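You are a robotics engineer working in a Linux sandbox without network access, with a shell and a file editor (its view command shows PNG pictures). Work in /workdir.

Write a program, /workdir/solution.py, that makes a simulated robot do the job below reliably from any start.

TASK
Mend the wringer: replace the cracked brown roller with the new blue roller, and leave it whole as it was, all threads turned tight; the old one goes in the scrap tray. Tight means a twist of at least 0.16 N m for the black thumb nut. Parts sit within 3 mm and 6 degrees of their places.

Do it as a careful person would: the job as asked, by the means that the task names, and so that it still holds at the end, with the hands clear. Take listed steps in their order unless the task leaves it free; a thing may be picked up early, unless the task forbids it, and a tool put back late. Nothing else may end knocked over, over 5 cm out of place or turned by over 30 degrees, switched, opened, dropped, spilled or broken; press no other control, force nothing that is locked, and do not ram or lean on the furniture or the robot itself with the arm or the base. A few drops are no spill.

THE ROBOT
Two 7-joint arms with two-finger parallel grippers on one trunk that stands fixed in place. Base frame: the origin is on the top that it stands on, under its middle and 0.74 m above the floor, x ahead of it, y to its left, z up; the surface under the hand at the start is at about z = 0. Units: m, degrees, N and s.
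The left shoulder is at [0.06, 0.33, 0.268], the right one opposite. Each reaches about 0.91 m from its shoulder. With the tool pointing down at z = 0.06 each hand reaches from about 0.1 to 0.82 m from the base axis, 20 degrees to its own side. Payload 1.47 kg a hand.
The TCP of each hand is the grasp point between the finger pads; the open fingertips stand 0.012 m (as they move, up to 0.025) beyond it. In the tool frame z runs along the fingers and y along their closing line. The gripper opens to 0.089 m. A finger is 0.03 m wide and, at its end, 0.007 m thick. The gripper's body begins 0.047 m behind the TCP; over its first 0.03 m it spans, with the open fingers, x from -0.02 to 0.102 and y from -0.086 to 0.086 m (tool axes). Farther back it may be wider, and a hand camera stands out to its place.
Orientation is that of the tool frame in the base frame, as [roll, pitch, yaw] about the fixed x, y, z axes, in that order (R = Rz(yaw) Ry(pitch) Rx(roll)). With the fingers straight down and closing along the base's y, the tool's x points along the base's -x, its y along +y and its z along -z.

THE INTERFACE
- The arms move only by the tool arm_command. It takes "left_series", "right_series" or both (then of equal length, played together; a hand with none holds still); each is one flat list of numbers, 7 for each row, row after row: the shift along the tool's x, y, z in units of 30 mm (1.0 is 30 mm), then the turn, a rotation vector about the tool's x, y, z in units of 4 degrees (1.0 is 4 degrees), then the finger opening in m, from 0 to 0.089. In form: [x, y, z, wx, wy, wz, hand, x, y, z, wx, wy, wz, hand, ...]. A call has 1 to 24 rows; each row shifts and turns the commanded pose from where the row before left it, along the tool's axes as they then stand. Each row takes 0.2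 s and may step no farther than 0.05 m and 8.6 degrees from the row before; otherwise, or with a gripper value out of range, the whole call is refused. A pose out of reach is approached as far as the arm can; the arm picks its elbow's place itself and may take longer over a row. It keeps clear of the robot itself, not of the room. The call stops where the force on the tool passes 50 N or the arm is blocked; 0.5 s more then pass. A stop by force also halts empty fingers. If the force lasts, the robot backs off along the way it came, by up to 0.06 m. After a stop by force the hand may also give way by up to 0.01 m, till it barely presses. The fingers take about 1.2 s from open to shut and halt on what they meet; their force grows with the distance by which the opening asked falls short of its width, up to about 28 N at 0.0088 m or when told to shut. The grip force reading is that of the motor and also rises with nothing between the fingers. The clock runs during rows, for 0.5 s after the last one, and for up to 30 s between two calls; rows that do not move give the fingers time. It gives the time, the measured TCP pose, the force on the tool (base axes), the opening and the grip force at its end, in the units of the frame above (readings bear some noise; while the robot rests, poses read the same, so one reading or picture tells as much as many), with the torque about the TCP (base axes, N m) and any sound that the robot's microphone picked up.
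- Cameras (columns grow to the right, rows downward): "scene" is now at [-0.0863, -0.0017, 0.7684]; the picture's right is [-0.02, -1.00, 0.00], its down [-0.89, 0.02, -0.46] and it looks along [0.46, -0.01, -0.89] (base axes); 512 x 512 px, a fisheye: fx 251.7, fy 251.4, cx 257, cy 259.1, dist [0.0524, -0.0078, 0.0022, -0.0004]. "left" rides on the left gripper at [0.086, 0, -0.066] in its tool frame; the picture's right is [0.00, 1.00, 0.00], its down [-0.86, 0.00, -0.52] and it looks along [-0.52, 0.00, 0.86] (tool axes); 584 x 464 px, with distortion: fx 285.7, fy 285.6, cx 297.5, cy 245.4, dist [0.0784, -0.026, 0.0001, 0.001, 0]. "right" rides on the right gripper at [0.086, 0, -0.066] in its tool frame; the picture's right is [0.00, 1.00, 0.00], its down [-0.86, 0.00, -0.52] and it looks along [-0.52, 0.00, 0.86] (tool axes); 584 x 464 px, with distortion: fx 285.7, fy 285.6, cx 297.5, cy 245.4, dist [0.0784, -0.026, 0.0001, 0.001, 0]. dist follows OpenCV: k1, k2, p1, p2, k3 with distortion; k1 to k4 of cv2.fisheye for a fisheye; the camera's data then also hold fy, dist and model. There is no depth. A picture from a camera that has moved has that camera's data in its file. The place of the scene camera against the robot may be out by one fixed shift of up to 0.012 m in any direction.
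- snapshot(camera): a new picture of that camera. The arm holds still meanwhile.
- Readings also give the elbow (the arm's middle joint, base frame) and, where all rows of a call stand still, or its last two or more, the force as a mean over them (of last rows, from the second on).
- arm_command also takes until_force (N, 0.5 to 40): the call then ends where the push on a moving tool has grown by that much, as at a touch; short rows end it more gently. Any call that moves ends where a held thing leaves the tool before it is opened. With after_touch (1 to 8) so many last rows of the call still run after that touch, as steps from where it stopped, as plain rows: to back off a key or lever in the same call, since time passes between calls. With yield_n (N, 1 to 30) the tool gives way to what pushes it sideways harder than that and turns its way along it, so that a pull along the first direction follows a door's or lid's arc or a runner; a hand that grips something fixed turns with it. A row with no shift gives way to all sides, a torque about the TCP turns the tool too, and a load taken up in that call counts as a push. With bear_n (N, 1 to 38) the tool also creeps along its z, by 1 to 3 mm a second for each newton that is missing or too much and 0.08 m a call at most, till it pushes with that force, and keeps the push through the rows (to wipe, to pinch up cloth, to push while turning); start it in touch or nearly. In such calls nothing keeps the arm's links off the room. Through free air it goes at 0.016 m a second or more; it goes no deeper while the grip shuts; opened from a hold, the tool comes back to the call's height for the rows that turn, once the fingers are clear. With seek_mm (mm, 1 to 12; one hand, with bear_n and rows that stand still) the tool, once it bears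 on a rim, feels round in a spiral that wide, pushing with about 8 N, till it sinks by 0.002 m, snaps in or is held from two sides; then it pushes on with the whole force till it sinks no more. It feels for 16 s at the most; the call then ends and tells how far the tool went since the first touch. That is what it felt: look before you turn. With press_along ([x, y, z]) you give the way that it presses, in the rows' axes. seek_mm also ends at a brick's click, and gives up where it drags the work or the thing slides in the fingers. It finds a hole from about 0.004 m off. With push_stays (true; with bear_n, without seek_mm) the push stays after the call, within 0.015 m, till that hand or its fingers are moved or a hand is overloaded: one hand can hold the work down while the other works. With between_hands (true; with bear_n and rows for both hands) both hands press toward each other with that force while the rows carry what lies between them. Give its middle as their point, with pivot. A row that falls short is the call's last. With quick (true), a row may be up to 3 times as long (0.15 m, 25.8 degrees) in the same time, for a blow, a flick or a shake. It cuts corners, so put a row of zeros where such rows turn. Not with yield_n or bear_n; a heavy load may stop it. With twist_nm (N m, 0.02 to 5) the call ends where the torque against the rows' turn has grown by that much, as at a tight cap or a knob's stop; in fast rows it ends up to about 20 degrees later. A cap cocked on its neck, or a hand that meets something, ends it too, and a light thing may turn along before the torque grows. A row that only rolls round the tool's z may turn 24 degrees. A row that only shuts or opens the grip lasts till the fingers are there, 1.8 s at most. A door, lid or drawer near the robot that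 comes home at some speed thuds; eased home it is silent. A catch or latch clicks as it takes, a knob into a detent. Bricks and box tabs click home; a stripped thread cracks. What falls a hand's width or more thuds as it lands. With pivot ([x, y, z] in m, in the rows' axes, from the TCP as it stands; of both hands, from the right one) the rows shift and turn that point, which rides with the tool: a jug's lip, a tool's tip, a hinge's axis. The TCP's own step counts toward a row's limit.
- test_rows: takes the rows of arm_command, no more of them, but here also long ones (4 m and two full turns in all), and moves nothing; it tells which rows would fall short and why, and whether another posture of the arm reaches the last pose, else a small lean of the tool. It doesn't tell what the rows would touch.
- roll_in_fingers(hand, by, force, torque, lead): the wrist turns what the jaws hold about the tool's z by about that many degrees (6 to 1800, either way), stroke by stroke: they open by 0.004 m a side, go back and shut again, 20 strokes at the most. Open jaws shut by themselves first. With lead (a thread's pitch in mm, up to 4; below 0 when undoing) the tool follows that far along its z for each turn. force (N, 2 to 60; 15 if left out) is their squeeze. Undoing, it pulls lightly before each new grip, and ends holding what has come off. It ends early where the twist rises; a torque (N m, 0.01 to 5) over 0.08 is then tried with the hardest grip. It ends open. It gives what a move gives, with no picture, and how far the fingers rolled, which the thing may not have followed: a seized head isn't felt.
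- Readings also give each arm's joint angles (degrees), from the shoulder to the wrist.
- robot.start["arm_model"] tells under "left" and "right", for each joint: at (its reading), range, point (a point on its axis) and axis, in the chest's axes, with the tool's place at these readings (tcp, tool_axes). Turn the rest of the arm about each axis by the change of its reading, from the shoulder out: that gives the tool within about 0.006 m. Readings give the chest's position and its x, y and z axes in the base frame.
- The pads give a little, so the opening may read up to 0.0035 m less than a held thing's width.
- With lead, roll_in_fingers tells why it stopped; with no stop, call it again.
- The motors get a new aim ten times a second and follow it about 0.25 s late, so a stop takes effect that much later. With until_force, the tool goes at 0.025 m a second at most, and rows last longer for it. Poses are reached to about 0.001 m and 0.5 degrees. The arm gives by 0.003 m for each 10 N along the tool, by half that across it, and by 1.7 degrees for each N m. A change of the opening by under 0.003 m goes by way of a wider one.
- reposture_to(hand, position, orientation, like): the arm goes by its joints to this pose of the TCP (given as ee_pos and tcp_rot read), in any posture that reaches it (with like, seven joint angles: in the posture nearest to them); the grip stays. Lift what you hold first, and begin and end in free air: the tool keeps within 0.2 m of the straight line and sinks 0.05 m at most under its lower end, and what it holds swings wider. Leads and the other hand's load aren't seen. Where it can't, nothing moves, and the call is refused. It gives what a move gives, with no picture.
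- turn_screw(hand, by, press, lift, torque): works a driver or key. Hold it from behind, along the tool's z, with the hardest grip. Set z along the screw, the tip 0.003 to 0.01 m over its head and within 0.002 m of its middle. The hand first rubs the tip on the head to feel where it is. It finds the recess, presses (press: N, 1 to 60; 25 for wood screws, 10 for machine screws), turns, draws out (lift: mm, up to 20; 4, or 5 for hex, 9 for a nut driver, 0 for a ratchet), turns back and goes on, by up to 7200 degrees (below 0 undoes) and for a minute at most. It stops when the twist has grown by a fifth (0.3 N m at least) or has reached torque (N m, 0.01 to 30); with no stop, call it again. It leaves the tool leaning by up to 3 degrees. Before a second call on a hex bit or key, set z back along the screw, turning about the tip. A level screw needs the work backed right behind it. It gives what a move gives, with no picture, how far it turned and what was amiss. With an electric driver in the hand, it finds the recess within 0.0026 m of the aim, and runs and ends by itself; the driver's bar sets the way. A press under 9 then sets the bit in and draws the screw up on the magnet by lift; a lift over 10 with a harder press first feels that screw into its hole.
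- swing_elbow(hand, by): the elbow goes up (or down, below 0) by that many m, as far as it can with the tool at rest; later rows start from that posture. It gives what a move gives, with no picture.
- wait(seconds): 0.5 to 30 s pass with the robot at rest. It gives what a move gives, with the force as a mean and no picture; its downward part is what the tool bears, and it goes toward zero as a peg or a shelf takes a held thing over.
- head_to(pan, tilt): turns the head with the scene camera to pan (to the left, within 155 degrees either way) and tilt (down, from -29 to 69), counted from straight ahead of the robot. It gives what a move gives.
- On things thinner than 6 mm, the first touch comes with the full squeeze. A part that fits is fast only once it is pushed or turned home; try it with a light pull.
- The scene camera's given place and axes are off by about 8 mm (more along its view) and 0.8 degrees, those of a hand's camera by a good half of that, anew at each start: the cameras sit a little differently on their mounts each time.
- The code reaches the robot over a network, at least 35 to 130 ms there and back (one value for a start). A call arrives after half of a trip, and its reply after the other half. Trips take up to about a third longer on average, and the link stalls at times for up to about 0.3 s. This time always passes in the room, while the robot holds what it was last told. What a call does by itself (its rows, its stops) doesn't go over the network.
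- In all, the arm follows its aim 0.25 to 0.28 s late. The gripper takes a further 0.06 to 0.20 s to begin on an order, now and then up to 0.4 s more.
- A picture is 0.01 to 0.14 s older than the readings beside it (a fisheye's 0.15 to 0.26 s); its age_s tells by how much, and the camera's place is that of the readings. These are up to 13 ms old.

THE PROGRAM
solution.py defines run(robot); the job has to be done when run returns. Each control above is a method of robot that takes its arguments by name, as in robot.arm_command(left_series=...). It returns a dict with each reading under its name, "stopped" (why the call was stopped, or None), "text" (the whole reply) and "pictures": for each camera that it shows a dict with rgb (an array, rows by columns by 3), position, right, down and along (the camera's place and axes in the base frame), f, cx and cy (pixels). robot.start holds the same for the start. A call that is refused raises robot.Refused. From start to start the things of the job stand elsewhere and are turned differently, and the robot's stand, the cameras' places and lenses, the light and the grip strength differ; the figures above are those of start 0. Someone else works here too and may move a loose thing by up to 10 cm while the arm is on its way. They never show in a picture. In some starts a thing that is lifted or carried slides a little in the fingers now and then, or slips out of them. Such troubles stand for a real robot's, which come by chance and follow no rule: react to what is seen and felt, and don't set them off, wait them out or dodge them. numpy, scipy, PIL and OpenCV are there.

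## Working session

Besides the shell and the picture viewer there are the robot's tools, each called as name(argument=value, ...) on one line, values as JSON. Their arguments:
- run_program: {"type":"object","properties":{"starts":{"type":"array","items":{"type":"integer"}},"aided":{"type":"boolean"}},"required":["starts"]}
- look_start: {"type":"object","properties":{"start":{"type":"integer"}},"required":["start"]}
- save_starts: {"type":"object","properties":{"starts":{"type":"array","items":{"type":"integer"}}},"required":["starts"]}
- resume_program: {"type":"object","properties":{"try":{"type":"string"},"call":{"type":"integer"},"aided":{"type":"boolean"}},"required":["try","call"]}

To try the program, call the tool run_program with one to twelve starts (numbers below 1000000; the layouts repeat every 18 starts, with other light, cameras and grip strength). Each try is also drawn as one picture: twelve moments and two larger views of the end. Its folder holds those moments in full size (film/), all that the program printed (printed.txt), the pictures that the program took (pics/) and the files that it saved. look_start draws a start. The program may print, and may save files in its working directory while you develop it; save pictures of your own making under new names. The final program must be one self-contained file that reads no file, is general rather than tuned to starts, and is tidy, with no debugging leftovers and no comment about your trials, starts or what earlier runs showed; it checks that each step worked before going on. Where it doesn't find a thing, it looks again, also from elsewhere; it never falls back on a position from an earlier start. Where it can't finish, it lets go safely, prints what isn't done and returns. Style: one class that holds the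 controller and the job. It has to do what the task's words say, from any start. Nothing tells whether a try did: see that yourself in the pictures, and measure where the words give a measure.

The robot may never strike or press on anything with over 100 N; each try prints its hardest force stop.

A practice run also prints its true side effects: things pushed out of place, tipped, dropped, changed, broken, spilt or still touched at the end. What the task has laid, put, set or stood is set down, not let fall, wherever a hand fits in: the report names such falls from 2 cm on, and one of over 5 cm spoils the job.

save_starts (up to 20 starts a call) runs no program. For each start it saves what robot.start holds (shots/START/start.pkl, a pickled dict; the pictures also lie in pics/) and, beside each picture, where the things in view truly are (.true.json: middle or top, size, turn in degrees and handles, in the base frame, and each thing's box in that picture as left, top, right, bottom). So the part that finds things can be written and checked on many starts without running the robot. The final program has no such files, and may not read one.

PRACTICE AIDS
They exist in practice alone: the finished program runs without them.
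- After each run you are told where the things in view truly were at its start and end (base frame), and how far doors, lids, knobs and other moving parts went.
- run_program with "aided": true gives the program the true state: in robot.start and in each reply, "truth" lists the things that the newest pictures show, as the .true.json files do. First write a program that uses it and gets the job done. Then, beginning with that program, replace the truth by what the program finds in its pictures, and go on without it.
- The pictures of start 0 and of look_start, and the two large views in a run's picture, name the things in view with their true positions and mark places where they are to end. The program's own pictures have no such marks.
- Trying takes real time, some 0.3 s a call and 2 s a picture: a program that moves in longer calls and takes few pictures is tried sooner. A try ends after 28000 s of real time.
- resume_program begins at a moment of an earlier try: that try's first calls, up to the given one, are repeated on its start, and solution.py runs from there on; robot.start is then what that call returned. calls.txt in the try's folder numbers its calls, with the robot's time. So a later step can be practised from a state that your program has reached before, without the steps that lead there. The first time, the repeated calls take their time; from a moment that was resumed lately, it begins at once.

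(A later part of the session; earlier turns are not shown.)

```bash
cd /workdir && sed -n '171,178p' runs/012_start100/log.txt | cut -c1-230; sed -n '171,669p' runs/012_start100/log.txt | grep test | cut -c1-170 | sed 's/[0-9.]\+/N/g' | sort | uniq -c | sort -rn | head; sed -n '1064,1104p;1194,1230p' runs/012_start100/log.txt | cut -c1-250; grep -n "passed\|force on the tool pass\|blocked\|over 50\|50 N" runs/012_start100/log.txt | cut -c1-250 | head -30
```

```text
# set down near nut -0.4 True
 306.9 l grip<let_go<set_down [0.33, 0.4697, 0.0274] [179.9, 0.3, 46.1] F [0.1, 0.3, 0.2] T [-0.02, -0.01, 0.02] w 0.0456 0.0 [-102, -20, 84, 160, 44, 30, -12]  
 308.3 l let_go<set_down<lay_aside [0.329, 0.4695, 0.0824] [179.9, -0.1, 46.1] F [0.2, 0.5, -0.1] T [0.02, 0.0, -0.02] w 0.0456 0.1 [-86, -33, 64, 159, 43, 46, -13]  
 310.4 l relocate<travel<hover [0.33, 0.4696, 0.3592] [179.9, -0.5, 46.1] F [0.5, 0.3, 0.4] T [0.0, 0.04, 0.01] w 0.0883 0.1 [-84, -46, 35, 124, 24, 95, -10]  
 312.9 l swing<relocate<travel [0.329, 0.3091, 0.3596] [-180.0, 0.3, -4.4] F [0.1, -0.5, -0.4] T [0.01, -0.02, 0.02] w 0.0883 0.0 [4, -40, 0, 129, 0, 91, 0]  
 313.8 l relocate<travel<hover [0.3302, 0.3087, 0.2865] [-179.9, -0.2, -4.4] F [0.0, 0.3, -1.3] T [0.0, -0.03, -0.03] w 0.0883 0.0 [4, -42, 0, 143, 0, 79, 0]  
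  test reachable<plan left hand would fall short: row 7, 8, 9, 10 (row 7: the arm would meet the robot's body; short by 0.011 m and 8.0 degrees; another posture of the arm 
  test reachable<plan left hand would fall short: row 7, 8, 9, 10 (row 7: the arm would meet the robot's body; short by 0.011 m and 8.0 degrees; another posture of the arm 
    135   test reachable<plan left hand would fall short: row N, N, N (row N: the arm would meet the robot's body; short by N m and N degrees; another posture of the arm re
     60   test reachable<plan right hand would fall short: row N, N, N, N, N, N, N, N, N, N, N (row N: the arm would meet the other arm; short by N m and N degrees; anot
     52   test reachable<plan left hand would fall short: row N, N, N, N (row N: the arm would meet the robot's body; short by N m and N degrees; another posture of the ar
     48   test reachable<plan left hand would fall short: row N, N (row N: the arm would meet the robot's body; short by N m and N degrees; another posture of the arm reach
     38   test reachable<plan right hand would fall short: row N, N, N, N, N, N, N, N, N, N (row N: the arm would meet the other arm; short by N m and N degrees; another 
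     29   test reachable<plan right hand would fall short: row N, N, N, N, N, N, N, N, N, N, N, N, N (row N: the arm would meet the other arm; short by N m and N degr
     28   test reachable<plan left hand would fall short: row N, N, N (row N: the arm would meet the robot's body; short by N m and N degrees; another posture of the arm rea
     19   test reachable<plan left hand would fall short: row N, N, N (row N: the arm would meet the robot's body; short by N m and N degrees; another posture of the arm r
     15   test reachable<plan right hand would fall short: row N, N, N, N, N, N, N, N, N, N, N, N (row N: the arm would meet the other arm; short by N m and N degrees; 
     14   test reachable<plan left hand would fall short: row N (row N: the arm would meet the robot's body; short by N m and N degrees; another posture of the arm reaches 
1010.2 l close_in<attempt<transfer [0.4268, 0.6547, 0.0331] [179.9, -30.3, 117.2] F [-0.1, 0.8, 0.1] T [0.01, 0.0, 0.0] w 0.0517 0.0 [-2, 27, -31, 126, -32, 33, 114]  
1011.0 l settle<close_in<attempt [0.4265, 0.6553, 0.0318] [179.9, -30.3, 117.2] F [0.6, 0.5, -0.7] T [-0.02, -0.01, 0.0] w 0.0517 0.1 [-2, 27, -31, 126, -32, 33, 114]  
1011.7 l settle<close_in<attempt [0.4266, 0.6547, 0.0306] [179.9, -30.3, 117.2] F [0.3, 0.1, 0.3] T [0.01, 0.01, 0.01] w 0.0517 0.0 [-2, 27, -31, 126, -32, 33, 115]  
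1012.5 l settle<close_in<attempt [0.4273, 0.6541, 0.0316] [-179.6, -30.1, 116.7] F [0.3, -0.1, -0.5] T [0.0, 0.01, -0.01] w 0.0517 0.0 [-2, 27, -30, 126, -32, 33, 114]  
1013.2 l settle<close_in<attempt [0.4272, 0.6553, 0.0304] [-179.6, -30.2, 116.7] F [-0.5, 0.4, 0.1] T [0.0, 0.0, -0.01] w 0.0517 0.0 [-3, 27, -30, 126, -32, 33, 114]  
1014.6 l grip<squeeze<close_in [0.4271, 0.6553, 0.0305] [-179.6, -30.2, 116.8] F [-0.6, 0.3, 1.0] T [0.01, -0.03, -0.01] w 0.0341 27.5 [-3, 27, -31, 126, -32, 33, 114]  
1020.1 l carry<deliver<attempt [0.3967, 0.4809, 0.3287] [-179.8, -30.0, 107.9] F [0.5, -0.9, -0.3] T [-0.02, 0.01, -0.01] w 0.0341 28.0 [12, -20, -14, 123, -34, 87, 111]  
1024.1 l carry<deliver<attempt [0.1957, 0.3067, 0.2402] [-179.7, -30.3, 90.0] F [0.0, -0.2, -1.7] T [-0.02, 0.0, -0.02] w 0.0341 28.1 [33, -59, 12, 159, -14, 99, 127]  
1024.8 l settle<fit_in<deliver [0.1967, 0.308, 0.2408] [-179.7, -30.3, 90.0] F [-0.3, 0.1, -1.3] T [-0.03, 0.0, 0.02] w 0.0341 27.6 [33, -59, 11, 159, -14, 99, 127]  
1025.6 l settle<fit_in<deliver [0.1962, 0.3073, 0.2412] [-179.8, -30.2, 89.6] F [-0.2, -0.1, -1.4] T [-0.01, -0.01, 0.03] w 0.0341 27.7 [33, -60, 11, 159, -14, 99, 127]  
1026.3 l fit_in<deliver<attempt [0.1956, 0.307, 0.2373] [-179.7, -30.3, 89.5] F [-0.1, 0.0, -2.1] T [-0.02, 0.02, 0.0] w 0.0341 27.8 [33, -60, 12, 160, -14, 98, 127]  
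1027.1 l fit_in<deliver<attempt [0.1967, 0.307, 0.2355] [-179.7, -30.2, 90.0] F [-0.2, 0.3, -1.7] T [-0.01, 0.0, 0.01] w 0.0341 27.7 [32, -59, 12, 160, -14, 98, 127]  
1028.2 l fit_in<deliver<attempt [0.1968, 0.3073, 0.2328] [-179.6, -30.2, 90.0] F [-0.1, 0.6, -2.0] T [-0.02, -0.03, 0.01] w 0.0341 27.9 [32, -59, 12, 160, -14, 97, 127] ft hand): the force on the tool changed by as much 
# fit in bar [0. 0.] 3 36.3 [ 0.6 -0.1]
1030.3 l fit_in<deliver<attempt [0.197, 0.3082, 0.219] [-179.7, -30.1, 90.1] F [-0.7, -0.6, -1.8] T [0.01, -0.01, 0.02] w 0.0341 27.7 [32, -60, 12, 162, -13, 95, 128] ft hand): the force on the tool changed by as much 
# fit in bar [0. 0.] 8 22.5 [0.8 0.8]
1031.0 l settle<fit_in<deliver [0.1938, 0.3093, 0.2287] [-178.9, -29.8, 89.2] F [2.4, 1.4, -28.6] T [-0.21, -0.05, -0.33] w 0.0341 27.8 [32, -60, 12, 161, -13, 97, 126]  
1031.8 l settle<fit_in<deliver [0.1957, 0.3086, 0.2412] [-179.2, -30.7, 90.1] F [0.9, 9.1, -25.0] T [0.16, -0.03, -0.15] w 0.0341 27.9 [31, -59, 12, 159, -14, 99, 126]  
1032.5 l settle<fit_in<deliver [0.1958, 0.3082, 0.2412] [-179.4, -31.0, 90.1] F [-0.1, 15.3, -24.0] T [0.35, -0.04, -0.03] w 0.0341 27.7 [31, -59, 13, 159, -14, 99, 126]  
1033.3 l settle<fit_in<deliver [0.1962, 0.3076, 0.2417] [-179.5, -30.7, 89.6] F [-0.2, 22.2, -21.5] T [0.51, -0.03, 0.0] w 0.0341 27.9 [32, -59, 12, 159, -14, 99, 126]  
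1034.3 l fit_in<deliver<attempt [0.1962, 0.3072, 0.2394] [-179.6, -30.7, 89.5] F [0.9, -4.1, -7.0] T [0.04, -0.01, -0.08] w 0.0341 27.5 [32, -59, 13, 159, -13, 98, 126] ft hand): the force on the tool changed by as much 
1035.1 l fit_in<deliver<attempt [0.1959, 0.3066, 0.2365] [-179.6, -30.9, 89.6] F [0.6, 1.0, -3.2] T [0.08, -0.02, -0.03] w 0.0341 28.2 [32, -59, 13, 160, -13, 98, 126]  
1036.3 l fit_in<deliver<attempt [0.1971, 0.3063, 0.2332] [-179.6, -30.7, 89.9] F [0.3, -0.6, 0.0] T [-0.04, 0.07, -0.02] w 0.0341 27.9 [31, -59, 13, 160, -13, 97, 127] ft hand): the force on the tool changed by as much 
# fit in bar [0.0012 0.    ] 3 36.7 [0.9 0.1]
1037.4 l fit_in<deliver<attempt [0.1969, 0.3063, 0.233] [-179.8, -30.8, 90.0] F [0.3, 0.0, -0.7] T [0.02, -0.02, -0.01] w 0.0341 27.9 [31, -59, 13, 160, -13, 97, 127] ft hand): the force on the tool changed by as much 
# fit in bar [0.0012 0.    ] 8 36.5 [0.7 0.1]
1038.2 l settle<fit_in<deliver [0.1953, 0.3075, 0.2388] [-179.9, -30.2, 89.6] F [0.6, -6.4, -8.7] T [-0.24, -0.04, -0.21] w 0.0341 27.4 [31, -60, 13, 160, -13, 98, 126]  
1038.9 l settle<fit_in<deliver [0.1957, 0.3078, 0.2399] [-179.8, -30.0, 89.8] F [0.4, -9.8, -11.1] T [-0.33, -0.01, -0.04] w 0.0341 27.6 [31, -60, 13, 159, -13, 98, 126]  
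1039.7 l settle<fit_in<deliver [0.1962, 0.3077, 0.241] [-179.7, -29.9, 89.9] F [0.3, -12.7, -14.5] T [-0.29, -0.04, 0.01] w 0.0341 27.9 [31, -60, 12, 159, -13, 98, 125]  
1040.4 l settle<fit_in<deliver [0.1962, 0.3077, 0.2411] [-179.7, -29.9, 89.9] F [0.1, -13.1, -13.6] T [-0.32, -0.01, 0.02] w 0.0341 28.0 [31, -60, 12, 159, -13, 98, 125]  
1041.3 l fit_in<deliver<attempt [0.196, 0.3076, 0.2388] [-179.6, -29.6, 89.7] F [1.0, -4.1, -7.6] T [-0.12, -0.02, -0.04] w 0.0341 27.7 [31, -60, 12, 160, -13, 98, 125] ft hand): the force on the tool changed by as much 
1042.3 l fit_in<deliver<attempt [0.1962, 0.3075, 0.238] [-179.6, -29.4, 89.8] F [0.6, -4.9, -5.5] T [-0.04, -0.04, -0.01] w 0.0341 27.8 [31, -60, 12, 160, -13, 98, 125] ft hand): the force on the tool changed by as much 
1043.5 l fit_in<deliver<attempt [0.1964, 0.3071, 0.2352] [-179.6, -29.6, 89.8] F [-0.3, -3.0, -3.5] T [-0.14, 0.06, 0.02] w 0.0341 27.9 [31, -60, 13, 160, -13, 97, 125] ft hand): the force on the tool changed by as much 
# fit in bar [-0.0012  0.    ] 3 38.7 [ 0.2 -1.5]
1044.8 l fit_in<deliver<attempt [0.197, 0.3072, 0.2341] [-179.6, -29.6, 89.9] F [-1.2, -4.0, -2.3] T [-0.1, 0.03, 0.09] w 0.0341 27.9 [30, -60, 13, 160, -13, 97, 125] ft hand): the force on the tool changed by as much 
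# fit in bar [-0.0012  0.    ] 8 37.6 [ 0.8 -1.4]
1045.6 l settle<fit_in<deliver [0.1957, 0.3078, 0.2379] [-179.6, -29.4, 89.6] F [0.5, -5.4, -8.1] T [-0.27, -0.01, -0.13] w 0.0341 27.8 [30, -61, 13, 160, -13, 98, 125]  
1046.3 l settle<fit_in<deliver [0.1971, 0.3077, 0.2397] [-179.4, -30.1, 89.9] F [0.2, -7.5, -11.9] T [-0.25, -0.06, 0.0] w 0.0341 27.5 [30, -60, 13, 159, -13, 98, 125]  
1047.1 l settle<fit_in<deliver [0.1972, 0.3078, 0.2404] [-179.2, -30.4, 89.8] F [0.3, -5.4, -13.1] T [-0.22, 0.0, 0.04] w 0.0341 27.6 [30, -59, 13, 159, -13, 98, 125]  
1047.9 l fit_in<deliver<attempt [0.1966, 0.3074, 0.2394] [-179.3, -30.7, 89.8] F [0.6, -4.8, -9.9] T [0.0, -0.02, -0.02] w 0.0341 27.6 [30, -59, 14, 159, -13, 98, 125]  
1048.6 l fit_in<deliver<attempt [0.1975, 0.3069, 0.2372] [-179.4, -30.8, 90.0] F [-0.6, -3.5, -4.3] T [-0.01, 0.02, 0.12] w 0.0341 28.0 [30, -59, 14, 159, -13, 98, 126]  
# fit in bar [-0.0036  0.    ] 8 16.0 [-0.3  0.1]
  test reachable<plan every row is in reach
1126.4 l carry<lay_aside<deliver [0.2259, 0.3251, 0.2515] [-179.2, -30.3, 89.9] F [-0.1, -0.3, 0.3] T [0.05, -0.05, 0.02] w 0.02 0.1 [17, -58, 16, 157, -14, 93, 115] ft hand): the held thing left the tool; the comman 
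# DROPPED bar ([225.9, 325.1, 251.5], 89.9)
1127.7 l grip<dropped<lay_aside [0.2254, 0.3248, 0.2515] [-179.2, -30.3, 89.9] F [-0.2, 0.2, -0.9] T [-0.02, -0.01, -0.01] w 0.0518 0.0 [17, -58, 16, 157, -14, 93, 115]  
1128.7 l dropped<lay_aside<deliver [0.2265, 0.3244, 0.3069] [-179.2, -30.1, 89.9] F [0.1, -0.3, 0.3] T [0.0, -0.04, 0.02] w 0.0518 0.1 [15, -57, 15, 148, -15, 100, 111]  
1133.3 l travel<hover<overlook [0.3294, 0.3426, 0.249] [-179.9, -0.1, 2.6] F [-0.6, -0.3, 0.1] T [0.01, 0.01, 0.01] w 0.0885 0.0 [46, -54, -36, 147, -29, 82, 30]  
  snap 61 left look<overlook<dropped<lay_aside
  true [('ure bar', [0.234, 0.326, 0.173], -75.0, 7), ('umb nut', [0.33, 0.47, 0.009], -5.0, 0)]
1135.0 l relocate<travel<hover [0.3288, 0.3423, 0.3604] [-179.9, -0.2, 2.6] F [-0.3, -0.2, 0.6] T [0.01, 0.02, 0.01] w 0.0885 0.1 [49, -50, -29, 128, -22, 98, 29]  
1138.7 l swing<relocate<travel [-0.0293, 0.1513, 0.3595] [179.9, 0.2, 123.4] F [-0.2, 0.2, 0.3] T [0.01, -0.01, 0.02] w 0.0885 0.1 [115, -54, 1, 136, 0, 98, -121]  
1140.1 l relocate<travel<hover [-0.0304, 0.1498, 0.2005] [-180.0, -0.4, 124.1] F [-0.4, 0.1, -0.3] T [-0.01, 0.01, -0.03] w 0.0885 0.0 [115, -59, 1, 164, 2, 75, -121]  
  snap 62 left look<overlook<round_about<locate
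  true [(' spring', [0.193, 0.214, 0.151], -90.0, 3), ('bearing', [0.194, 0.214, 0.129], -90.0, 3)]
1145.7 l travel<hover<overlook [-0.0293, 0.15, 0.1997] [179.8, -0.4, -82.6] F [-0.4, 0.0, -0.5] T [0.01, 0.01, 0.0] w 0.0885 0.0 [74, -72, 33, 163, 31, 86, 0]  
1149.3 l travel<hover<overlook [-0.0294, 0.1504, 0.1994] [179.7, 0.0, 3.8] F [0.3, -0.4, 0.4] T [-0.03, 0.03, 0.01] w 0.0885 0.0 [64, -78, 38, 162, 37, 92, 79]  
  snap 63 left look<overlook<round_about<locate
  true [(' roller', [0.195, 0.32, 0.102], -90.0, 28), ('ure bar', [0.234, 0.326, 0.173], -75.0, 7)]
1150.8 l relocate<travel<hover [-0.0295, 0.1511, 0.3612] [179.6, 0.0, 3.8] F [0.3, 0.4, 0.2] T [-0.01, 0.01, -0.01] w 0.0885 0.0 [57, -66, 25, 134, 24, 108, 79]  
REFUSED reposture_to ['swing', 'relocate', 'travel', 'hover'] it found no way there; nothing moved
REFUSED reposture_to ['swing', 'relocate', 'travel', 'hover'] it found no way there; nothing moved
1155.3 l relocate<travel<hover [-0.0493, 0.1112, 0.1993] [179.9, 0.0, -71.7] F [0.1, -0.2, -0.3] T [0.0, -0.02, -0.02] w 0.0885 0.1 [78, -56, 33, 158, 28, 75, 18]  
1156.1 l relocate<travel<hover [-0.0494, 0.1111, 0.1994] [179.9, 0.0, -71.6] F [-0.9, 0.0, 0.3] T [0.05, 0.0, 0.0] w 0.0885 0.1 [78, -56, 33, 158, 28, 75, 18]  
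1156.9 l relocate<travel<hover [-0.0494, 0.1111, 0.1994] [179.9, 0.0, -71.6] F [-0.1, 0.1, 0.1] T [0.01, -0.04, -0.03] w 0.0885 0.1 [78, -56, 33, 158, 28, 75, 18]  
  snap 64 left look<overlook<round_about<locate
  true [(' roller', [0.195, 0.32, 0.102], -90.0, 28), (' roller', [0.265, -0.03, 0.024], 179.0, 17)]
# match bar ([17.5, 177.2, 0.0], 0.0) 0.0
1158.7 l relocate<travel<hover [-0.0488, 0.1108, 0.3593] [179.8, -0.1, -71.6] F [-0.4, 0.1, -0.7] T [0.0, 0.01, 0.05] w 0.0885 0.0 [74, -52, 23, 131, 18, 97, 20]  
1161.8 l swing<relocate<travel [-0.029, 0.1504, 0.3595] [-179.9, -0.1, 143.8] F [0.5, 0.1, 0.5] T [0.03, -0.01, 0.0] w 0.0885 0.0 [115, -54, 1, 136, 1, 98, -101]  
1163.0 l relocate<travel<hover [-0.0281, 0.1505, 0.2501] [179.9, 0.0, 143.6] F [0.0, 0.3, -0.2] T [0.0, -0.02, 0.01] w 0.0885 0.0 [114, -59, 1, 156, 1, 83, -102]  
  snap 65 left look<overlook<whereabouts<locate
  true [(' spring', [0.193, 0.214, 0.151], -90.0, 3), ('bearing', [0.194, 0.214, 0.129], -90.0, 3)]
1168.5 l travel<hover<overlook [-0.0285, 0.1514, 0.2497] [180.0, -0.2, -63.1] F [-1.3, 0.4, 0.4] T [-0.02, -0.02, -0.03] w 0.0885 0.1 [67, -72, 30, 154, 28, 94, 17]  
1170.7 l travel<hover<overlook [-0.0287, 0.1514, 0.2501] [179.8, -0.2, -16.4] F [-0.8, -0.2, -0.1] T [-0.02, 0.01, 0.03] w 0.0885 0.1 [54, -80, 35, 153, 35, 102, 52]  
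  snap 66 left look<overlook<whereabouts<locate
  true [(' roller', [0.195, 0.32, 0.102], -90.0, 28), ('ure bar', [0.234, 0.326, 0.173], -75.0, 7)]
1171.9 l relocate<travel<hover [-0.0282, 0.1511, 0.3609] [179.7, -0.2, -16.5] F [0.7, -0.8, 0.4] T [-0.02, -0.02, 0.0] w 0.0885 0.2 [49, -69, 26, 133, 26, 111, 53]  
59:  94.2 l circle<measure_wringer<mend [0.2164, 0.4663, 0.2455] [-174.9, -17.5, 150.9] F [-0.5, -0.2, -0.7] T [-0.01, -0.02, 0.0] w 0.0888 0.2 [-113, -89, 49, 146, 35, 108, 59] eft hand): the arm was blocked (upper arm on somet 
126: 215.7 l roll_to<unscrew<mend [0.1958, 0.4701, 0.2154] [179.9, -0.1, -167.8] F [-0.4, 2.8, 0.6] T [0.07, 0.06, -0.02] w 0.0294 28.8 [-118, -92, 40, 157, 43, 109, 89] eft hand): the arm was blocked (upper arm on somet 
1284:1247.6 r travel<hover<overlook [0.6642, -0.6416, 0.2039] [176.3, -2.7, 18.4] F [-0.5, -1.5, 1.9] T [0.09, -0.09, 0.0] w 0.0886 0.1 [-31, 42, 7, 63, -6, 71, -43] ight hand): the force on the tool passed its limit 
1285:1249.3 r relocate<travel<hover [0.6796, -0.6565, 0.2355] [178.7, -7.5, 32.6] F [-34.0, 9.0, -2.9] T [-0.77, -3.18, 2.06] w 0.0886 0.0 [-30, 72, 9, 2, -3, 101, -61] ght hand): the force on the tool passed its limit  
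1286:1250.0 r relocate<travel<hover [0.6798, -0.6574, 0.2518] [176.7, -7.7, 32.7] F [-0.4, -0.4, 3.5] T [-0.05, 0.06, -0.05] w 0.0886 0.5 [-30, 72, 9, 0, -4, 101, -61] ght hand): the force on the tool passed its limit  
1287:1251.4 r swing<relocate<travel [0.6756, -0.6518, 0.295] [176.2, -5.8, 27.9] F [-9.3, 0.1, 5.6] T [0.2, -1.39, 0.29] w 0.0886 0.0 [-30, 60, 8, 16, -4, 98, -55] : the force on the tool passed its limit at 59 N ( 
1288:1252.6 r relocate<travel<hover [0.6842, -0.6738, 0.2646] [173.6, -6.0, 35.4] F [-41.4, 9.3, -11.8] T [-1.53, -3.07, 3.07] w 0.0886 0.0 [-33, 52, 9, 37, -5, 83, -63] ght hand): the force on the tool passed its limit  
1289:1253.2 r relocate<travel<hover [0.6855, -0.6752, 0.2649] [172.9, -6.2, 36.3] F [-0.9, 0.1, -1.3] T [0.01, -0.08, 0.03] w 0.0886 0.0 [-33, 51, 9, 39, -5, 82, -64] ght hand): the force on the tool passed its limit  
1295:1259.1 r travel<hover<overlook [0.6818, -0.6754, 0.234] [173.8, -6.4, 32.2] F [-0.7, 0.4, -1.0] T [-0.05, 0.01, 0.0] w 0.0886 0.1 [-34, 47, 9, 50, -4, 75, -60] ght hand): the force on the tool passed its limit  
1323:1309.6 r travel<hover<overlook [0.6692, -0.6355, 0.2054] [174.6, -2.9, 24.2] F [1.0, 0.6, 0.7] T [-0.12, 0.14, -0.06] w 0.0886 0.1 [-30, 40, 6, 65, -5, 69, -48] ight hand): the force on the tool passed its limit 
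1324:1311.3 r relocate<travel<hover [0.6866, -0.6737, 0.2888] [169.8, -3.5, 38.2] F [5.8, -2.4, -2.9] T [0.21, 0.39, 0.12] w 0.0886 0.1 [-31, 50, 7, 37, -6, 83, -65] ght hand): the force on the tool passed its limit  
1326:1312.9 r swing<relocate<travel [0.6939, -0.6769, 0.2951] [167.4, -4.6, 40.7] F [-0.4, -0.5, -2.4] T [0.02, -0.1, -0.01] w 0.0886 0.0 [-32, 48, 7, 40, -6, 79, -67] : the force on the tool passed its limit at 52 N ( 
1327:1314.6 r relocate<travel<hover [0.6891, -0.6736, 0.234] [168.1, -5.4, 36.3] F [0.1, 0.4, 0.1] T [-0.03, 0.01, 0.0] w 0.0886 0.1 [-32, 42, 7, 59, -6, 66, -62] ght hand): the force on the tool passed its limit  
1328:1316.0 r relocate<travel<hover [0.6771, -0.6561, 0.2351] [168.3, -6.9, 21.2] F [-0.6, -0.2, -1.3] T [-0.03, -0.06, -0.02] w 0.0886 0.0 [-29, 36, 3, 69, -5, 62, -45] ght hand): the force on the tool passed its limit  
1333:1322.6 r travel<hover<overlook [0.6668, -0.6617, 0.205] [170.8, -7.9, -16.3] F [-0.4, 0.5, -0.7] T [-0.04, -0.05, 0.03] w 0.0886 0.2 [-23, 39, -6, 68, -4, 64, -8] ght hand): the force on the tool passed its limit  
1335:1325.3 r relocate<travel<hover [0.6732, -0.6835, 0.3343] [169.7, -11.2, -6.5] F [0.3, -6.9, -12.0] T [0.39, -0.15, 0.17] w 0.0886 0.0 [-26, 44, -5, 41, -2, 81, -22] ght hand): the force on the tool passed its limit  
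1336:1326.0 r swing<relocate<travel [0.686, -0.6752, 0.3861] [167.9, -18.2, -5.6] F [-0.5, 1.6, 3.9] T [-0.08, -0.01, -0.03] w 0.0886 0.1 [-25, 40, -5, 42, -1, 77, -21] : the force on the tool passed its limit at 50 N ( 
1362:1369.0 r relocate<travel<hover [0.684, -0.5966, 0.2024] [176.9, 1.2, 99.0] F [-0.9, 0.3, 0.8] T [0.02, -0.07, -0.01] w 0.0881 1.5 [-26, 43, 5, 61, -3, 73, -121] ght hand): the force on the tool passed its limit  
1365:1371.4 r travel<hover<overlook [0.6849, -0.5969, 0.2018] [176.6, 1.4, 73.1] F [0.1, 0.7, -0.8] T [0.0, 0.0, 0.04] w 0.0887 0.0 [-23, 43, 0, 61, -1, 73, -96] ght hand): the force on the tool passed its limit  
1367:1374.4 r relocate<travel<hover [0.6872, -0.6172, 0.2314] [175.1, -1.1, 77.1] F [-22.5, 3.5, 8.2] T [-0.38, -1.98, -0.07] w 0.0842 8.8 [-25, 77, 2, -6, 0, 105, -102] ght hand): the force on the tool passed its limit  
1369:1383.7 r relocate<travel<hover [0.6634, -0.5863, 0.1968] [-179.8, -1.4, -22.6] F [-0.9, -0.4, 0.5] T [0.01, -0.01, -0.04] w 0.0884 0.2 [-23, 38, 0, 68, 0, 72, 0] ight hand): the force on the tool passed its limit 
1370:1384.6 r relocate<travel<hover [0.6635, -0.5865, 0.196] [-179.8, -1.4, -22.5] F [0.0, 0.3, 0.5] T [0.02, -0.02, 0.0] w 0.0884 0.0 [-23, 38, 0, 68, 0, 72, -1] ght hand): the force on the tool passed its limit  
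1445:1498.4 l travel<hover<overlook [0.2489, 0.4557, 0.2065] [-179.2, -2.4, -24.2] F [1.0, -0.9, 1.5] T [-0.09, 0.06, 0.06] w 0.0888 0.4 [-13, -57, -18, 162, -15, 72, -44] eft hand): the force on the tool passed its limit  
```

View /workdir/runs/012_start100/film.png

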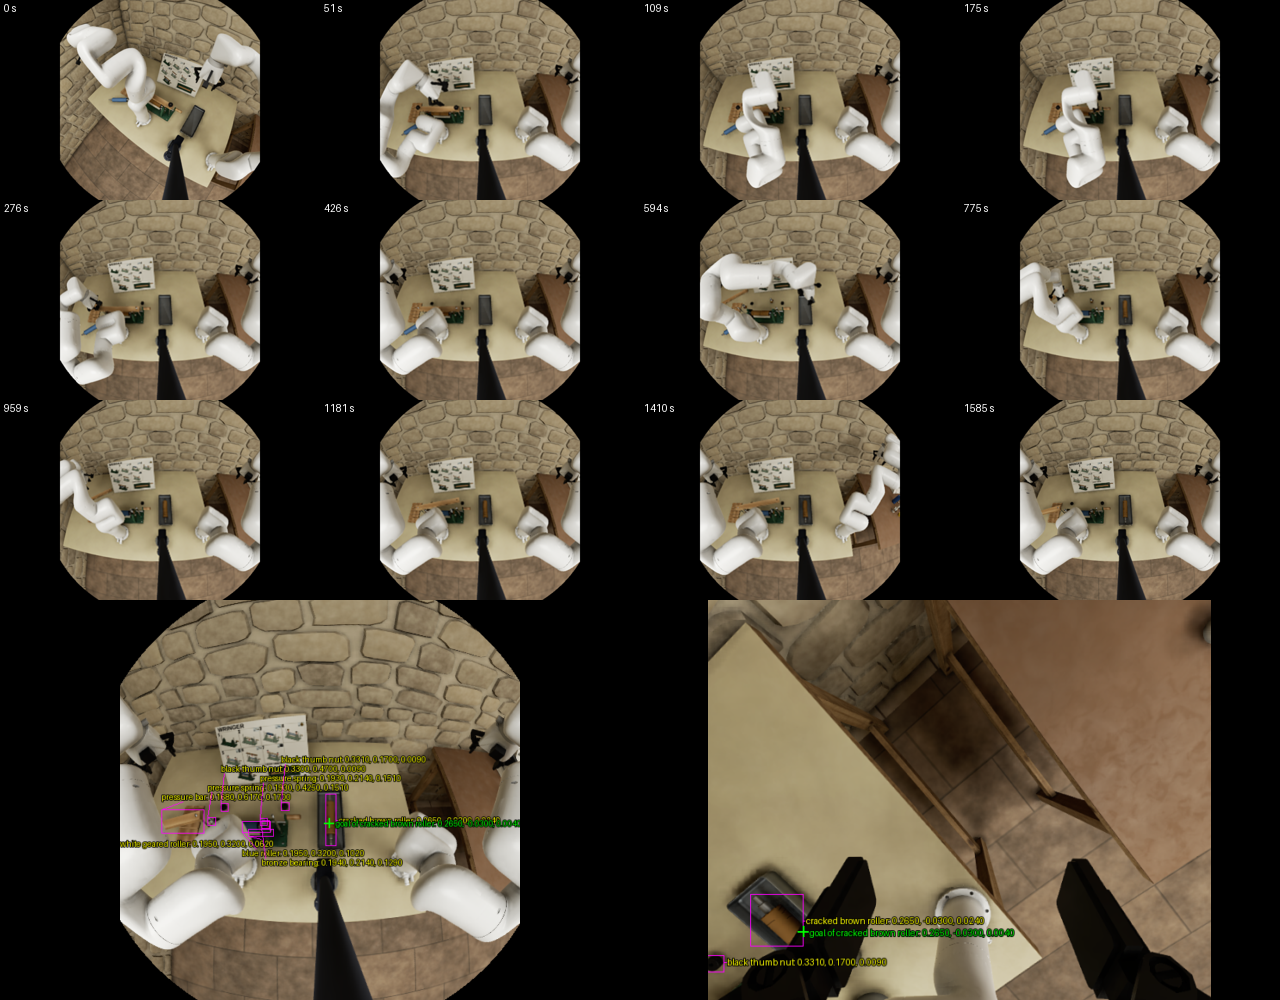

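```bash
cd /workdir && for d in 19 105 116; do echo == $d; grep -nE "^#" runs/012_start$d/log.txt | grep -v "rod \|found\|match\|steel" | cut -c1-175 | sed 's/\.0\b//g' | head -62; done; grep -c "blocked" runs/012_*/log.txt runs/011_*/log.txt
```

```text
== 19
62:# wringer ([195, 320.7, 0], -90) 0.3000672020395639
121:# set down far nut 0.6 True
178:# set down near nut -0.4 True
307:# plan bar left True ([195, 308.4, 197.2], 90) [ 0.    0.5  -0.87] ([476.1, 59.4, 31.2], 120) [-0.25  0.43 -0.87]
318:# set down bar 4.9 True
325:# plan far bearing left True ([206.6, 215.7, 141.7], 180) [-0.53  0.   -0.85] ([361.7, 90, 33.7], 180) [-0.53  0.   -0.85]
340:# set down far bearing 0.4 True
347:# plan near bearing left True ([206.7, 425.7, 141.7], 180) [-0.53  0.   -0.85] ([350, 278.3, 33.7], 90) [ 0.    0.53 -0.85]
359:# set down near bearing 0.5 True
375:# recognise tray ([270, -30, 0], 177) [('tray', ([265.3, -29.3, 0], 179.8), (0.68), (0.94))]
378:# plan old roller left True ([202, 320.7, 116.4], 90) [-0.44  0.   -0.9 ] ([265.3, -29.3, 40], -0.2) [-0. -0. -1.]
388:# set down old roller 0.2 True
404:# recognise tray ([257.3, -33.3, 0], 0) [('tray', ([265.4, -29.5, 0], 179.9), (0.69), (0.77))]
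405:# recognise old roller ([264.3, -29.2, 4], 179.8) [('old roller', ([264.1, -30.1, 4], 179.5), (0.98), (0.82))]
406:# in tray [[-0.117, 0.001, 0.004], [0.119, -0, 0.004]]
421:# recognise new roller ([56, 510, 0], 111) [('new roller', ([56.6, 509, 0], 112.6), (0.85), (0.82))]
423:# plan new roller left True ([60.6, 510.7, 35.4], 112.6) [-0.25 -0.11 -0.96] ([202, 320.7, 116.4], 90) [-0.44  0.   -0.9 ]
429:# confirm new roller ([57.4, 506.9, 0], 112.6) 0.82 2.3 0.1
442:# fit in new roller [0. 0.] 3 15.9 [0.9 0.1]
444:# fit in new roller [0. 0.] 8 5.1 [ 1.1 -0.2]
461:# confirm new roller ([195.4, 321.1, 82], -89.8) 0.7 0.6 0.3
475:# recognise near bearing ([350.1, 291.3, 0], 0) [('bearing', ([350.3, 291.9, 0], 178.8), (0.78), (0.71)), ('edgewise bearing', ([350.8, 291.5, 0], 178.3), (0.53), 
478:# plan near bearing left True ([350, 280.3, 33.7], 88.8) [ 0.01  0.53 -0.85] ([206.7, 425.7, 141.7], 180) [-0.53  0.   -0.85]
484:# confirm near bearing ([349.7, 290.5, 0], 176.7) 0.94 1.5 2.1
498:# fit in near bearing [0. 0.] 3 18.2 [-0.3  0.7]
500:# fit in near bearing [0. 0.] 8 18.2 [-0.3  0.7]
508:# fit in near bearing [0.0012 0.    ] 3 19.7 [-0.7 -0.6]
510:# fit in near bearing [0.0012 0.    ] 8 16.6 [-1.7 -0.8]
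517:# fit in near bearing [-0.0012  0.    ] 3 -0.1 [ 0.4 -0.4]
532:# confirm near bearing ([195.4, 426.7, 108], -90.8) 0.73 1.1 0.8
547:# recognise far bearing ([349.8, 92.1, 0], 0) [('bearing', ([349.7, 90.6, 0], -89.7), (0.87), (0.84)), ('edgewise bearing', ([348.5, 90.7, 0], -5.3), (0.46), (0.56
550:# plan far bearing left True ([361.4, 90.7, 33.7], -179.7) [-0.53 -0.   -0.85] ([206.6, 215.7, 141.7], 180) [-0.53  0.   -0.85]
555:# confirm far bearing ([350.1, 91.1, 0], -86.8) 0.97 0.6 2.9
567:# fit in far bearing [0. 0.] 3 25.5 [1.5 0. ]
569:# fit in far bearing [0. 0.] 8 24.3 [ 1.6 -0.1]
576:# fit in far bearing [0.0012 0.    ] 3 24.4 [-0.2 -0.1]
578:# fit in far bearing [0.0012 0.    ] 8 23.6 [ 0.1 -0.1]
583:# fit in far bearing [-0.0012  0.    ] 3 25.1 [0. 0.]
585:# fit in far bearing [-0.0012  0.    ] 8 26.1 [ 2.8 -0.5]
586:# DROPPED far bearing ([208, 215.1, 167.4], -179.9)
600:# confirm far bearing ([197.5, 213.6, 108], -81.2) 0.2 3.3 8.8
632:# recognise far bearing ([208.6, 77.2, 0], 0) [('lying bearing', ([208.3, 89.6, 0], -89.2), (0.21), (0.18)), ('bearing', ([210.6, 93.7, 0], -77.8), (0.2), (0.19))]
644:# search far bearing 0.2 ([228.6, 119.2, 0], 0) 0.67
657:# recognise far bearing ([198.6, 123.2, 0], 0) [('bearing', ([197.9, 123, 0], -3), (0.25), (0.2)), ('lying bearing', ([196.5, 126.7, 0], 89.3), (0.27), (0.15))
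658:# search far bearing 0.2 ([136.6, 251.2, 0], 0) 0.49
709:# search far bearing 0.85 ([660, -712, 0], 0) 0.64
738:# recognise far bearing ([688, -674, 0], 0) [('edgewise bearing', ([692, -681.5, 0], 30.4), (0.09), (0.36)), ('lying bearing', ([688.9, -670.4, 0], -29.6), (
739:# search far bearing 0.85 ([328, -444, 0], 0) 0.57
766:# recognise far bearing ([242, -442, 0], 0) [('lying bearing', ([240.6, -439, 0], 88.5), (0.27), (0.26)), ('edgewise bearing', ([240.6, -439, 0], 88.1), (0
767:# search far bearing 0.85 ([668, -644, 0], 0) 0.52
795:# recognise far bearing ([658, -534, 0], 0) [('edgewise bearing', ([652.3, -530.9, 0], 177.9), (0.2), (0.22)), ('bearing', ([656.8, -532.5, 0], -89.5), (0.17),
796:# search far bearing 0.85 ([320, 676, 0], 0) 0.5
813:# recognise far bearing ([302, 688, 0], 0) [('lying bearing', ([307.6, 691.3, 0], -87.5), (0.27), (0.23)), ('edgewise bearing', ([309, 693.3, 0], -0.8), (0.2
826:# search far bearing 0.35 ([268.6, 307.2, 0], 0) 0.31
840:# search far bearing 0.35 ([104.6, 203.2, 0], 0) 0.26
869:# recognise far bearing ([144.6, 191.2, 0], 0) [('lying bearing', ([149.6, 175.5, 4], -29.1), (0.18), (0.23)), ('edgewise bearing', ([147.8, 173.9, 0], -65.5), (0.
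870:# search far bearing 0.35 ([136.6, 279.2, 0], 0) 0.25
905:# recognise far bearing ([42.6, 263.2, 0], 0) [('bearing', ([42, 263.8, 0], -30), (0), (0.42)), ('edgewise bearing', ([42.2, 263.4, 0], 150), (0), (0.41)
906:# search far bearing 0.35 ([132.6, 11.2, 0], 0) 0.23
935:# recognise far bearing ([136.6, -74.8, 0], 0) [('edgewise bearing', ([142.6, -68.1, 10], 1), (0.04), (0.44)), ('lying bearing', ([143, -68, 10], 0.4), (0.04
936:# Traceback (most recent call last):
== 105
62:# wringer ([195.6, 320.4, 0], -90) 0.2999037511015987
121:# set down far nut -0.5 True
178:# set down near nut -0.6 True
338:# plan bar left True ([195.6, 308.1, 197.2], 90) [ 0.    0.5  -0.87] ([202.3, 790, 31.2], 180) [-0.5   0.   -0.87]
352:# set down bar 0.5 True
358:# plan far bearing left True ([207.2, 215.4, 141.7], 180) [-0.53  0.   -0.85] ([330, 178.3, 33.7], 90) [ 0.    0.53 -0.85]
374:# set down far bearing 0.3 True
380:# plan near bearing left True ([207.3, 425.4, 141.7], 180) [-0.53  0.   -0.85] ([-39.9, 615.8, 33.7], -150) [-0.46 -0.26 -0.85]
394:# set down near bearing 0.8 True
410:# recognise tray ([272, -30, 0], 177) [('tray', ([266.5, -29.5, 0], 179.9), (0.63), (0.95))]
414:# plan old roller left True ([202.6, 320.4, 116.4], 90) [-0.44  0.   -0.9 ] ([266.5, -29.5, 40], -0.1) [-0. -0. -1.]
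426:# set down old roller 0.4 True
442:# recognise tray ([274.5, -29.5, 0], 0) [('tray', ([266.5, -29, 0], 179.7), (0.61), (0.77))]
443:# recognise old roller ([266, -30.8, 4], 179.9) [('old roller', ([266.1, -31.4, 4], 179.8), (0.94), (0.84))]
444:# in tray [[-0.118, 0.002, 0.004], [0.118, 0.002, 0.004]]
458:# recognise new roller ([142, 528, 0], 162) [('new roller', ([145.7, 530.2, 0], 162.4), (0.87), (0.7))]
460:# plan new roller left True ([146.4, 532.3, 35.8], -17.6) [-0.04 -0.13 -0.99] ([202.6, 320.4, 116.4], -90) [-0.44  0.   -0.9 ]
466:# confirm new roller ([145.7, 531.2, 0], 162.9) 0.88 1 0.4
481:# fit in new roller [0. 0.] 3 25.2 [-0.2 -0.4]
483:# fit in new roller [0. 0.] 8 23.5 [-0.3 -0.2]
490:# fit in new roller [0.0012 0.    ] 3 31.1 [ 0.7 -0.6]
492:# fit in new roller [0.0012 0.    ] 8 26.1 [-0.2 -1.1]
500:# fit in new roller [-0.0012  0.    ] 3 20.2 [-0.9  0.4]
502:# fit in new roller [-0.0012  0.    ] 8 -0.2 [-0.3  0.4]
518:# confirm new roller ([194.9, 320.9, 82], -89.9) 0.51 0.9 0.1
532:# recognise near bearing ([-49.4, 611.5, 0], 0) [('bearing', ([-49, 609.7, 0], -58.3), (0.86), (0.67)), ('edgewise bearing', ([-49.9, 609.2, 0], 30.9), (0.37), (
535:# plan near bearing left True ([-39.1, 615.9, 33.7], -148.3) [-0.45 -0.28 -0.85] ([207.3, 425.4, 141.7], 180) [-0.53  0.   -0.85]
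539:# confirm near bearing ([-48.9, 609.3, 0], -61.2) 1 0.5 2.9
556:# fit in near bearing [0. 0.] 3 -0.5 [0.1 0.1]
573:# confirm near bearing ([195.2, 426.4, 108], -89.8) 0.65 1.1 0.2
590:# recognise far bearing ([330.9, 191.8, 0], 0) [('bearing', ([331.2, 191, 0], -179.3), (0.86), (0.89)), ('edgewise bearing', ([331.9, 190.2, 0], -85.3), (0.59), 
593:# plan far bearing left True ([331.4, 179.4, 33.7], 90.7) [-0.01  0.53 -0.85] ([207.2, 215.4, 141.7], 180) [-0.53  0.   -0.85]
597:# confirm far bearing ([330.8, 189.5, 0], 179.8) 0.92 1.6 1
613:# fit in far bearing [0. 0.] 3 18 [-0.1  0.5]
615:# fit in far bearing [0. 0.] 8 18.1 [-0.1  1. ]
621:# fit in far bearing [0.0012 0.    ] 3 17.3 [-1.5 -1.1]
623:# fit in far bearing [0.0012 0.    ] 8 0.8 [-1.6 -0.2]
640:# confirm far bearing ([195.1, 215.6, 108], -90.3) 0.6 0.5 0.2
657:# recognise bar ([191.1, 788.5, 0], 0) [('bar', ([192, 789.4, 0], 0.4), (0.73), (0.81))]
678:# plan bar left True ([204.3, 789.5, 31.2], -179.6) [-0.5  -0.   -0.87] ([195.6, 308.1, 197.2], 90) [ 0.    0.5  -0.87]
684:# confirm bar ([192, 789.7, 0], 0.2) 0.73 0.3 0.2
704:# fit in bar [0. 0.] 3 35.8 [ 0.  -0.6]
706:# fit in bar [0. 0.] 8 -0.3 [-0.2 -0.6]
723:# confirm bar ([196.3, 320.8, 166], -89.8) 0.65 0.8 0.3
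737:# recognise near nut ([48.1, 652.5, 0], 0) [('nut', ([49.8, 651.6, 0], -163.7), (0.96), (0.64)), ('lying nut', ([49.4, 650.6, 0], -47.3), (0.34), (0.7))]
739:# plan near nut left True ([49.8, 651.6, 26.9], 91.3) [ 0.  0. -1.] ([195.7, 470.4, 222.4], 45) [ 0. -0. -1.]
743:# confirm near nut ([49.8, 652.2, 0], -163.7) 0.89 0.5 0
750:# sag near nut ([195.4, 469.8, 209.5], 150) ([195.4, 469.8, 209.2], 150) 0.79
757:# fit in near nut [0. 0.] 3 5.3 [ 0.2 -0.3]
759:# fit in near nut [0. 0.] 8 -1.5 [-0.4 -0. ]
805:# tight the twist at the wrist rose to the torque asked for 11
816:# nut at True ([195.7, 470.4, 186], -90) 0.8809761
833:# recognise far nut ([351, 90.3, 0], 0) [('nut', ([351.5, 90.9, 0], 100.3), (0.95), (0.81)), ('upturned nut', ([351.4, 90.7, 0], 100.3), (0.7), (0.78))]
835:# plan far nut left True ([351.5, 90.9, 26.9], -34.7) [-0. -0. -1.] ([195.5, 170.4, 222.4], -45) [-0. -0. -1.]
842:# confirm far nut ([351.7, 90.9, 0], 100.3) 0.95 0.1 0
853:# sag far nut ([195.2, 170, 210.9], 90.2) ([195.2, 170, 211.5], 90.2) 0.66
861:# fit in far nut [0. 0.] 3 -0.6 [-0.2 -0.8]
909:# tight the twist at the wrist rose to the torque asked for 1
920:# nut at True ([195.6, 170.4, 186.7], -90) 0.8465526
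934:# recognise tray ([274.5, -33, 0], 0) [('tray', ([266.7, -29.5, 0], 179.9), (0.62), (0.77))]
935:# recognise old roller ([266.1, -31.4, 4], 179.8) [('old roller', ([266.4, -31.5, 4], 179.8), (0.97), (0.84))]
936:# in tray [[-0.118, 0.002, 0.004], [0.118, 0.002, 0.004]]
== 116
62:# wringer ([294.5, 320.1, 0], -90) 0.29984215983921503
125:# set down far nut -0.1 True
187:# set down near nut -0.5 True
194:# plan bar left True ([294.5, 320.1, 192.7], -90) [-0. -0. -1.] ([230, 770, 26.7], 0) [ 0. -0. -1.]
207:# set down bar 0.7 True
214:# plan far bearing left True ([306.1, 215.1, 141.7], -180) [-0.53 -0.   -0.85] ([450, 281.7, 33.7], -90) [ 0.   -0.53 -0.85]
226:# set down far bearing 0.9 True
233:# plan near bearing left True ([306.1, 425.1, 141.7], -180) [-0.53 -0.   -0.85] ([415.8, 419.9, 33.7], 120) [-0.27  0.46 -0.85]
251:# set down near bearing 0.7 True
266:# recognise tray ([376, -30, 0], 3) [('tray', ([364.9, -29.7, 0], -0.7), (0.7), (0.94))]
269:# plan old roller left True ([296.7, 320.1, 117.8], 90) [-0.14 -0.   -0.99] ([364.9, -29.7, 40], -0.7) [-0. -0. -1.]
284:# set down old roller 0.5 True
303:# recognise tray ([372.9, -33.7, 0], 0) [('tray', ([364.9, -29.5, 0], -0.6), (0.68), (0.77))]
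304:# recognise old roller ([363.4, -30.4, 4], -0.7) [('old roller', ([362.9, -29.1, 4], -0.8), (0.98), (0.84))]
305:# in tray [[-0.12, 0.001, 0.004], [0.116, -0, 0.004]]
321:# recognise new roller ([112, 498, 0], 132) [('new roller', ([112, 499.9, 0], 131.4), (0.91), (0.8))]
341:# plan new roller left True ([100.9, 512.5, 26.8], -48.6) [ 0.17 -0.19 -0.97] ([294.5, 303.3, 108.8], 90) [-0.    0.26 -0.97]
345:# confirm new roller ([111.9, 500.1, 0], 131.3) 0.82 0.3 0.1
357:# set down new roller 0.3 True
375:# recognise new roller ([113.7, 587, 0], 123) [('new roller', ([111, 591.2, 0], 122.7), (0.91), (0.81))]
382:# plan new roller left True ([111, 591.2, 27], 122.7) [ 0.  0. -1.] ([295.4, 320.1, 108.9], -90) [-0.14 -0.   -0.99]
386:# confirm new roller ([111.4, 590.7, 0], 122.6) 0.86 0.7 0.1
404:# fit in new roller [0. 0.] 3 26.8 [-0.5  0.2]
406:# fit in new roller [0. 0.] 8 -0.2 [ 1.  -0.1]
423:# confirm new roller ([295.2, 320.3, 82], -90.4) 0.86 0.8 0.4
436:# recognise near bearing ([411.7, 428.9, 0], 0) [('bearing', ([409.5, 428.3, 0], 28.3), (0.91), (0.84)), ('edgewise bearing', ([408.8, 429.1, 0], -61.8), (0.46), (
439:# plan near bearing left True ([415, 418, 33.7], 118.3) [-0.25  0.47 -0.85] ([306.1, 425.1, 141.7], -180) [-0.53 -0.   -0.85]
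443:# confirm near bearing ([409.6, 427.5, 0], 28.6) 1 0.7 0.3
457:# fit in near bearing [0. 0.] 3 1.1 [0.7 0.8]
472:# confirm near bearing ([294.2, 425.5, 108], 89.2) 0.6 0.5 0.8
487:# recognise far bearing ([451.2, 270.4, 0], 0) [('bearing', ([450.2, 271.3, 0], -2.1), (0.87), (0.88)), ('edgewise bearing', ([451, 271.3, 0], 174.8), (0.48), (0
490:# plan far bearing left True ([450.6, 282.9, 33.7], -92.1) [-0.02 -0.53 -0.85] ([306.1, 215.1, 141.7], -180) [-0.53 -0.   -0.85]
494:# confirm far bearing ([450.3, 271.9, 0], -1) 0.85 0.7 1.1
511:# fit in far bearing [0. 0.] 3 -0.4 [ 0.4 -0.4]
526:# confirm far bearing ([292.8, 214.8, 108], -89.2) 0.64 1.6 0.8
543:# recognise bar ([230.8, 770.4, 0], 0) [('bar', ([229.1, 770.7, 0], -0.4), (0.73), (0.8))]
545:# plan bar left True ([229.1, 770.7, 26.7], -0.4) [-0. -0. -1.] ([294.5, 320.1, 192.7], -90) [-0. -0. -1.]
551:# confirm bar ([233.1, 770.7, 0], -0.4) 0.56 3.9 0.1
565:# fit in bar [0. 0.] 3 36 [-0.6  0.4]
567:# fit in bar [0. 0.] 8 -0.5 [-0.3  1.1]
582:# confirm bar ([293.7, 320.1, 166], -90.5) 0.51 0.7 0.5
597:# recognise near nut ([428.4, 506.8, 0], 0) [('nut', ([429.4, 508.3, 0], -179.2), (0.82), (0.79)), ('lying nut', ([428.4, 508.8, 0], -33.6), (0.41), (0.7))]
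599:# plan near nut left True ([429.4, 508.3, 26.9], 30.8) [ 0. -0. -1.] ([294.4, 470.1, 222.4], 30) [ 0. -0. -1.]
603:# confirm near nut ([429.9, 508.6, 0], -179.2) 0.91 0.6 0
610:# sag near nut ([294.6, 467.1, 208.9], 179.8) ([294.6, 467.1, 208.1], 179.8) 0.76
616:# fit in near nut [0. 0.] 3 -2 [ 0.4 -0.1]
660:# tight the twist at the wrist rose to the torque asked for 11
671:# nut at True ([294.4, 470.1, 185.5], -90) 0.9633288
685:# recognise far nut ([429.5, 169.5, 0], 0) [('nut', ([431.2, 170.9, 0], 115.9), (0.88), (0.8)), ('lying nut', ([430.1, 169.7, 0], 27.5), (0.59), (0.75))]
687:# plan far nut left True ([431.2, 170.9, 26.9], -19.1) [-0. -0. -1.] ([294.5, 170.1, 222.4], -30) [-0. -0. -1.]
691:# confirm far nut ([431.1, 170.3, 0], 115.9) 0.98 0.7 0
700:# sag far nut ([293.5, 168.1, 207.7], 104.8) ([293.5, 168.1, 207.5], 104.8) 0.97
708:# fit in far nut [0. 0.] 3 5.6 [ 1.3 -0.1]
710:# fit in far nut [0. 0.] 8 5.3 [ 1.  -0.2]
716:# fit in far nut [0.0012 0.    ] 3 5 [1.4 0.3]
718:# fit in far nut [0.0012 0.    ] 8 -1.4 [ 1.  -0.3]
762:# tight the twist at the wrist rose to the torque asked for 11
773:# nut at True ([294.5, 170.1, 185.7], -90) 0.93686676
787:# recognise tray ([372.9, -33.5, 0], 0) [('tray', ([365.1, -29.8, 0], -0.7), (0.68), (0.77))]
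788:# recognise old roller ([362.9, -29.1, 4], -0.8) [('old roller', ([363.2, -29.6, 4], -0.9), (0.99), (0.84))]
789:# in tray [[-0.12, 0.001, 0.004], [0.116, -0, 0.004]]
runs/012_start100/log.txt:2
runs/012_start105/log.txt:1
runs/012_start116/log.txt:0
runs/012_start18/log.txt:0
runs/012_start19/log.txt:2
runs/012_start25/log.txt:0
runs/011_start18/log.txt:0
runs/011_start19/log.txt:2
runs/011_start20/log.txt:0
runs/011_start22/log.txt:0
runs/011_start25/log.txt:0
runs/011_start29/log.txt:0
```

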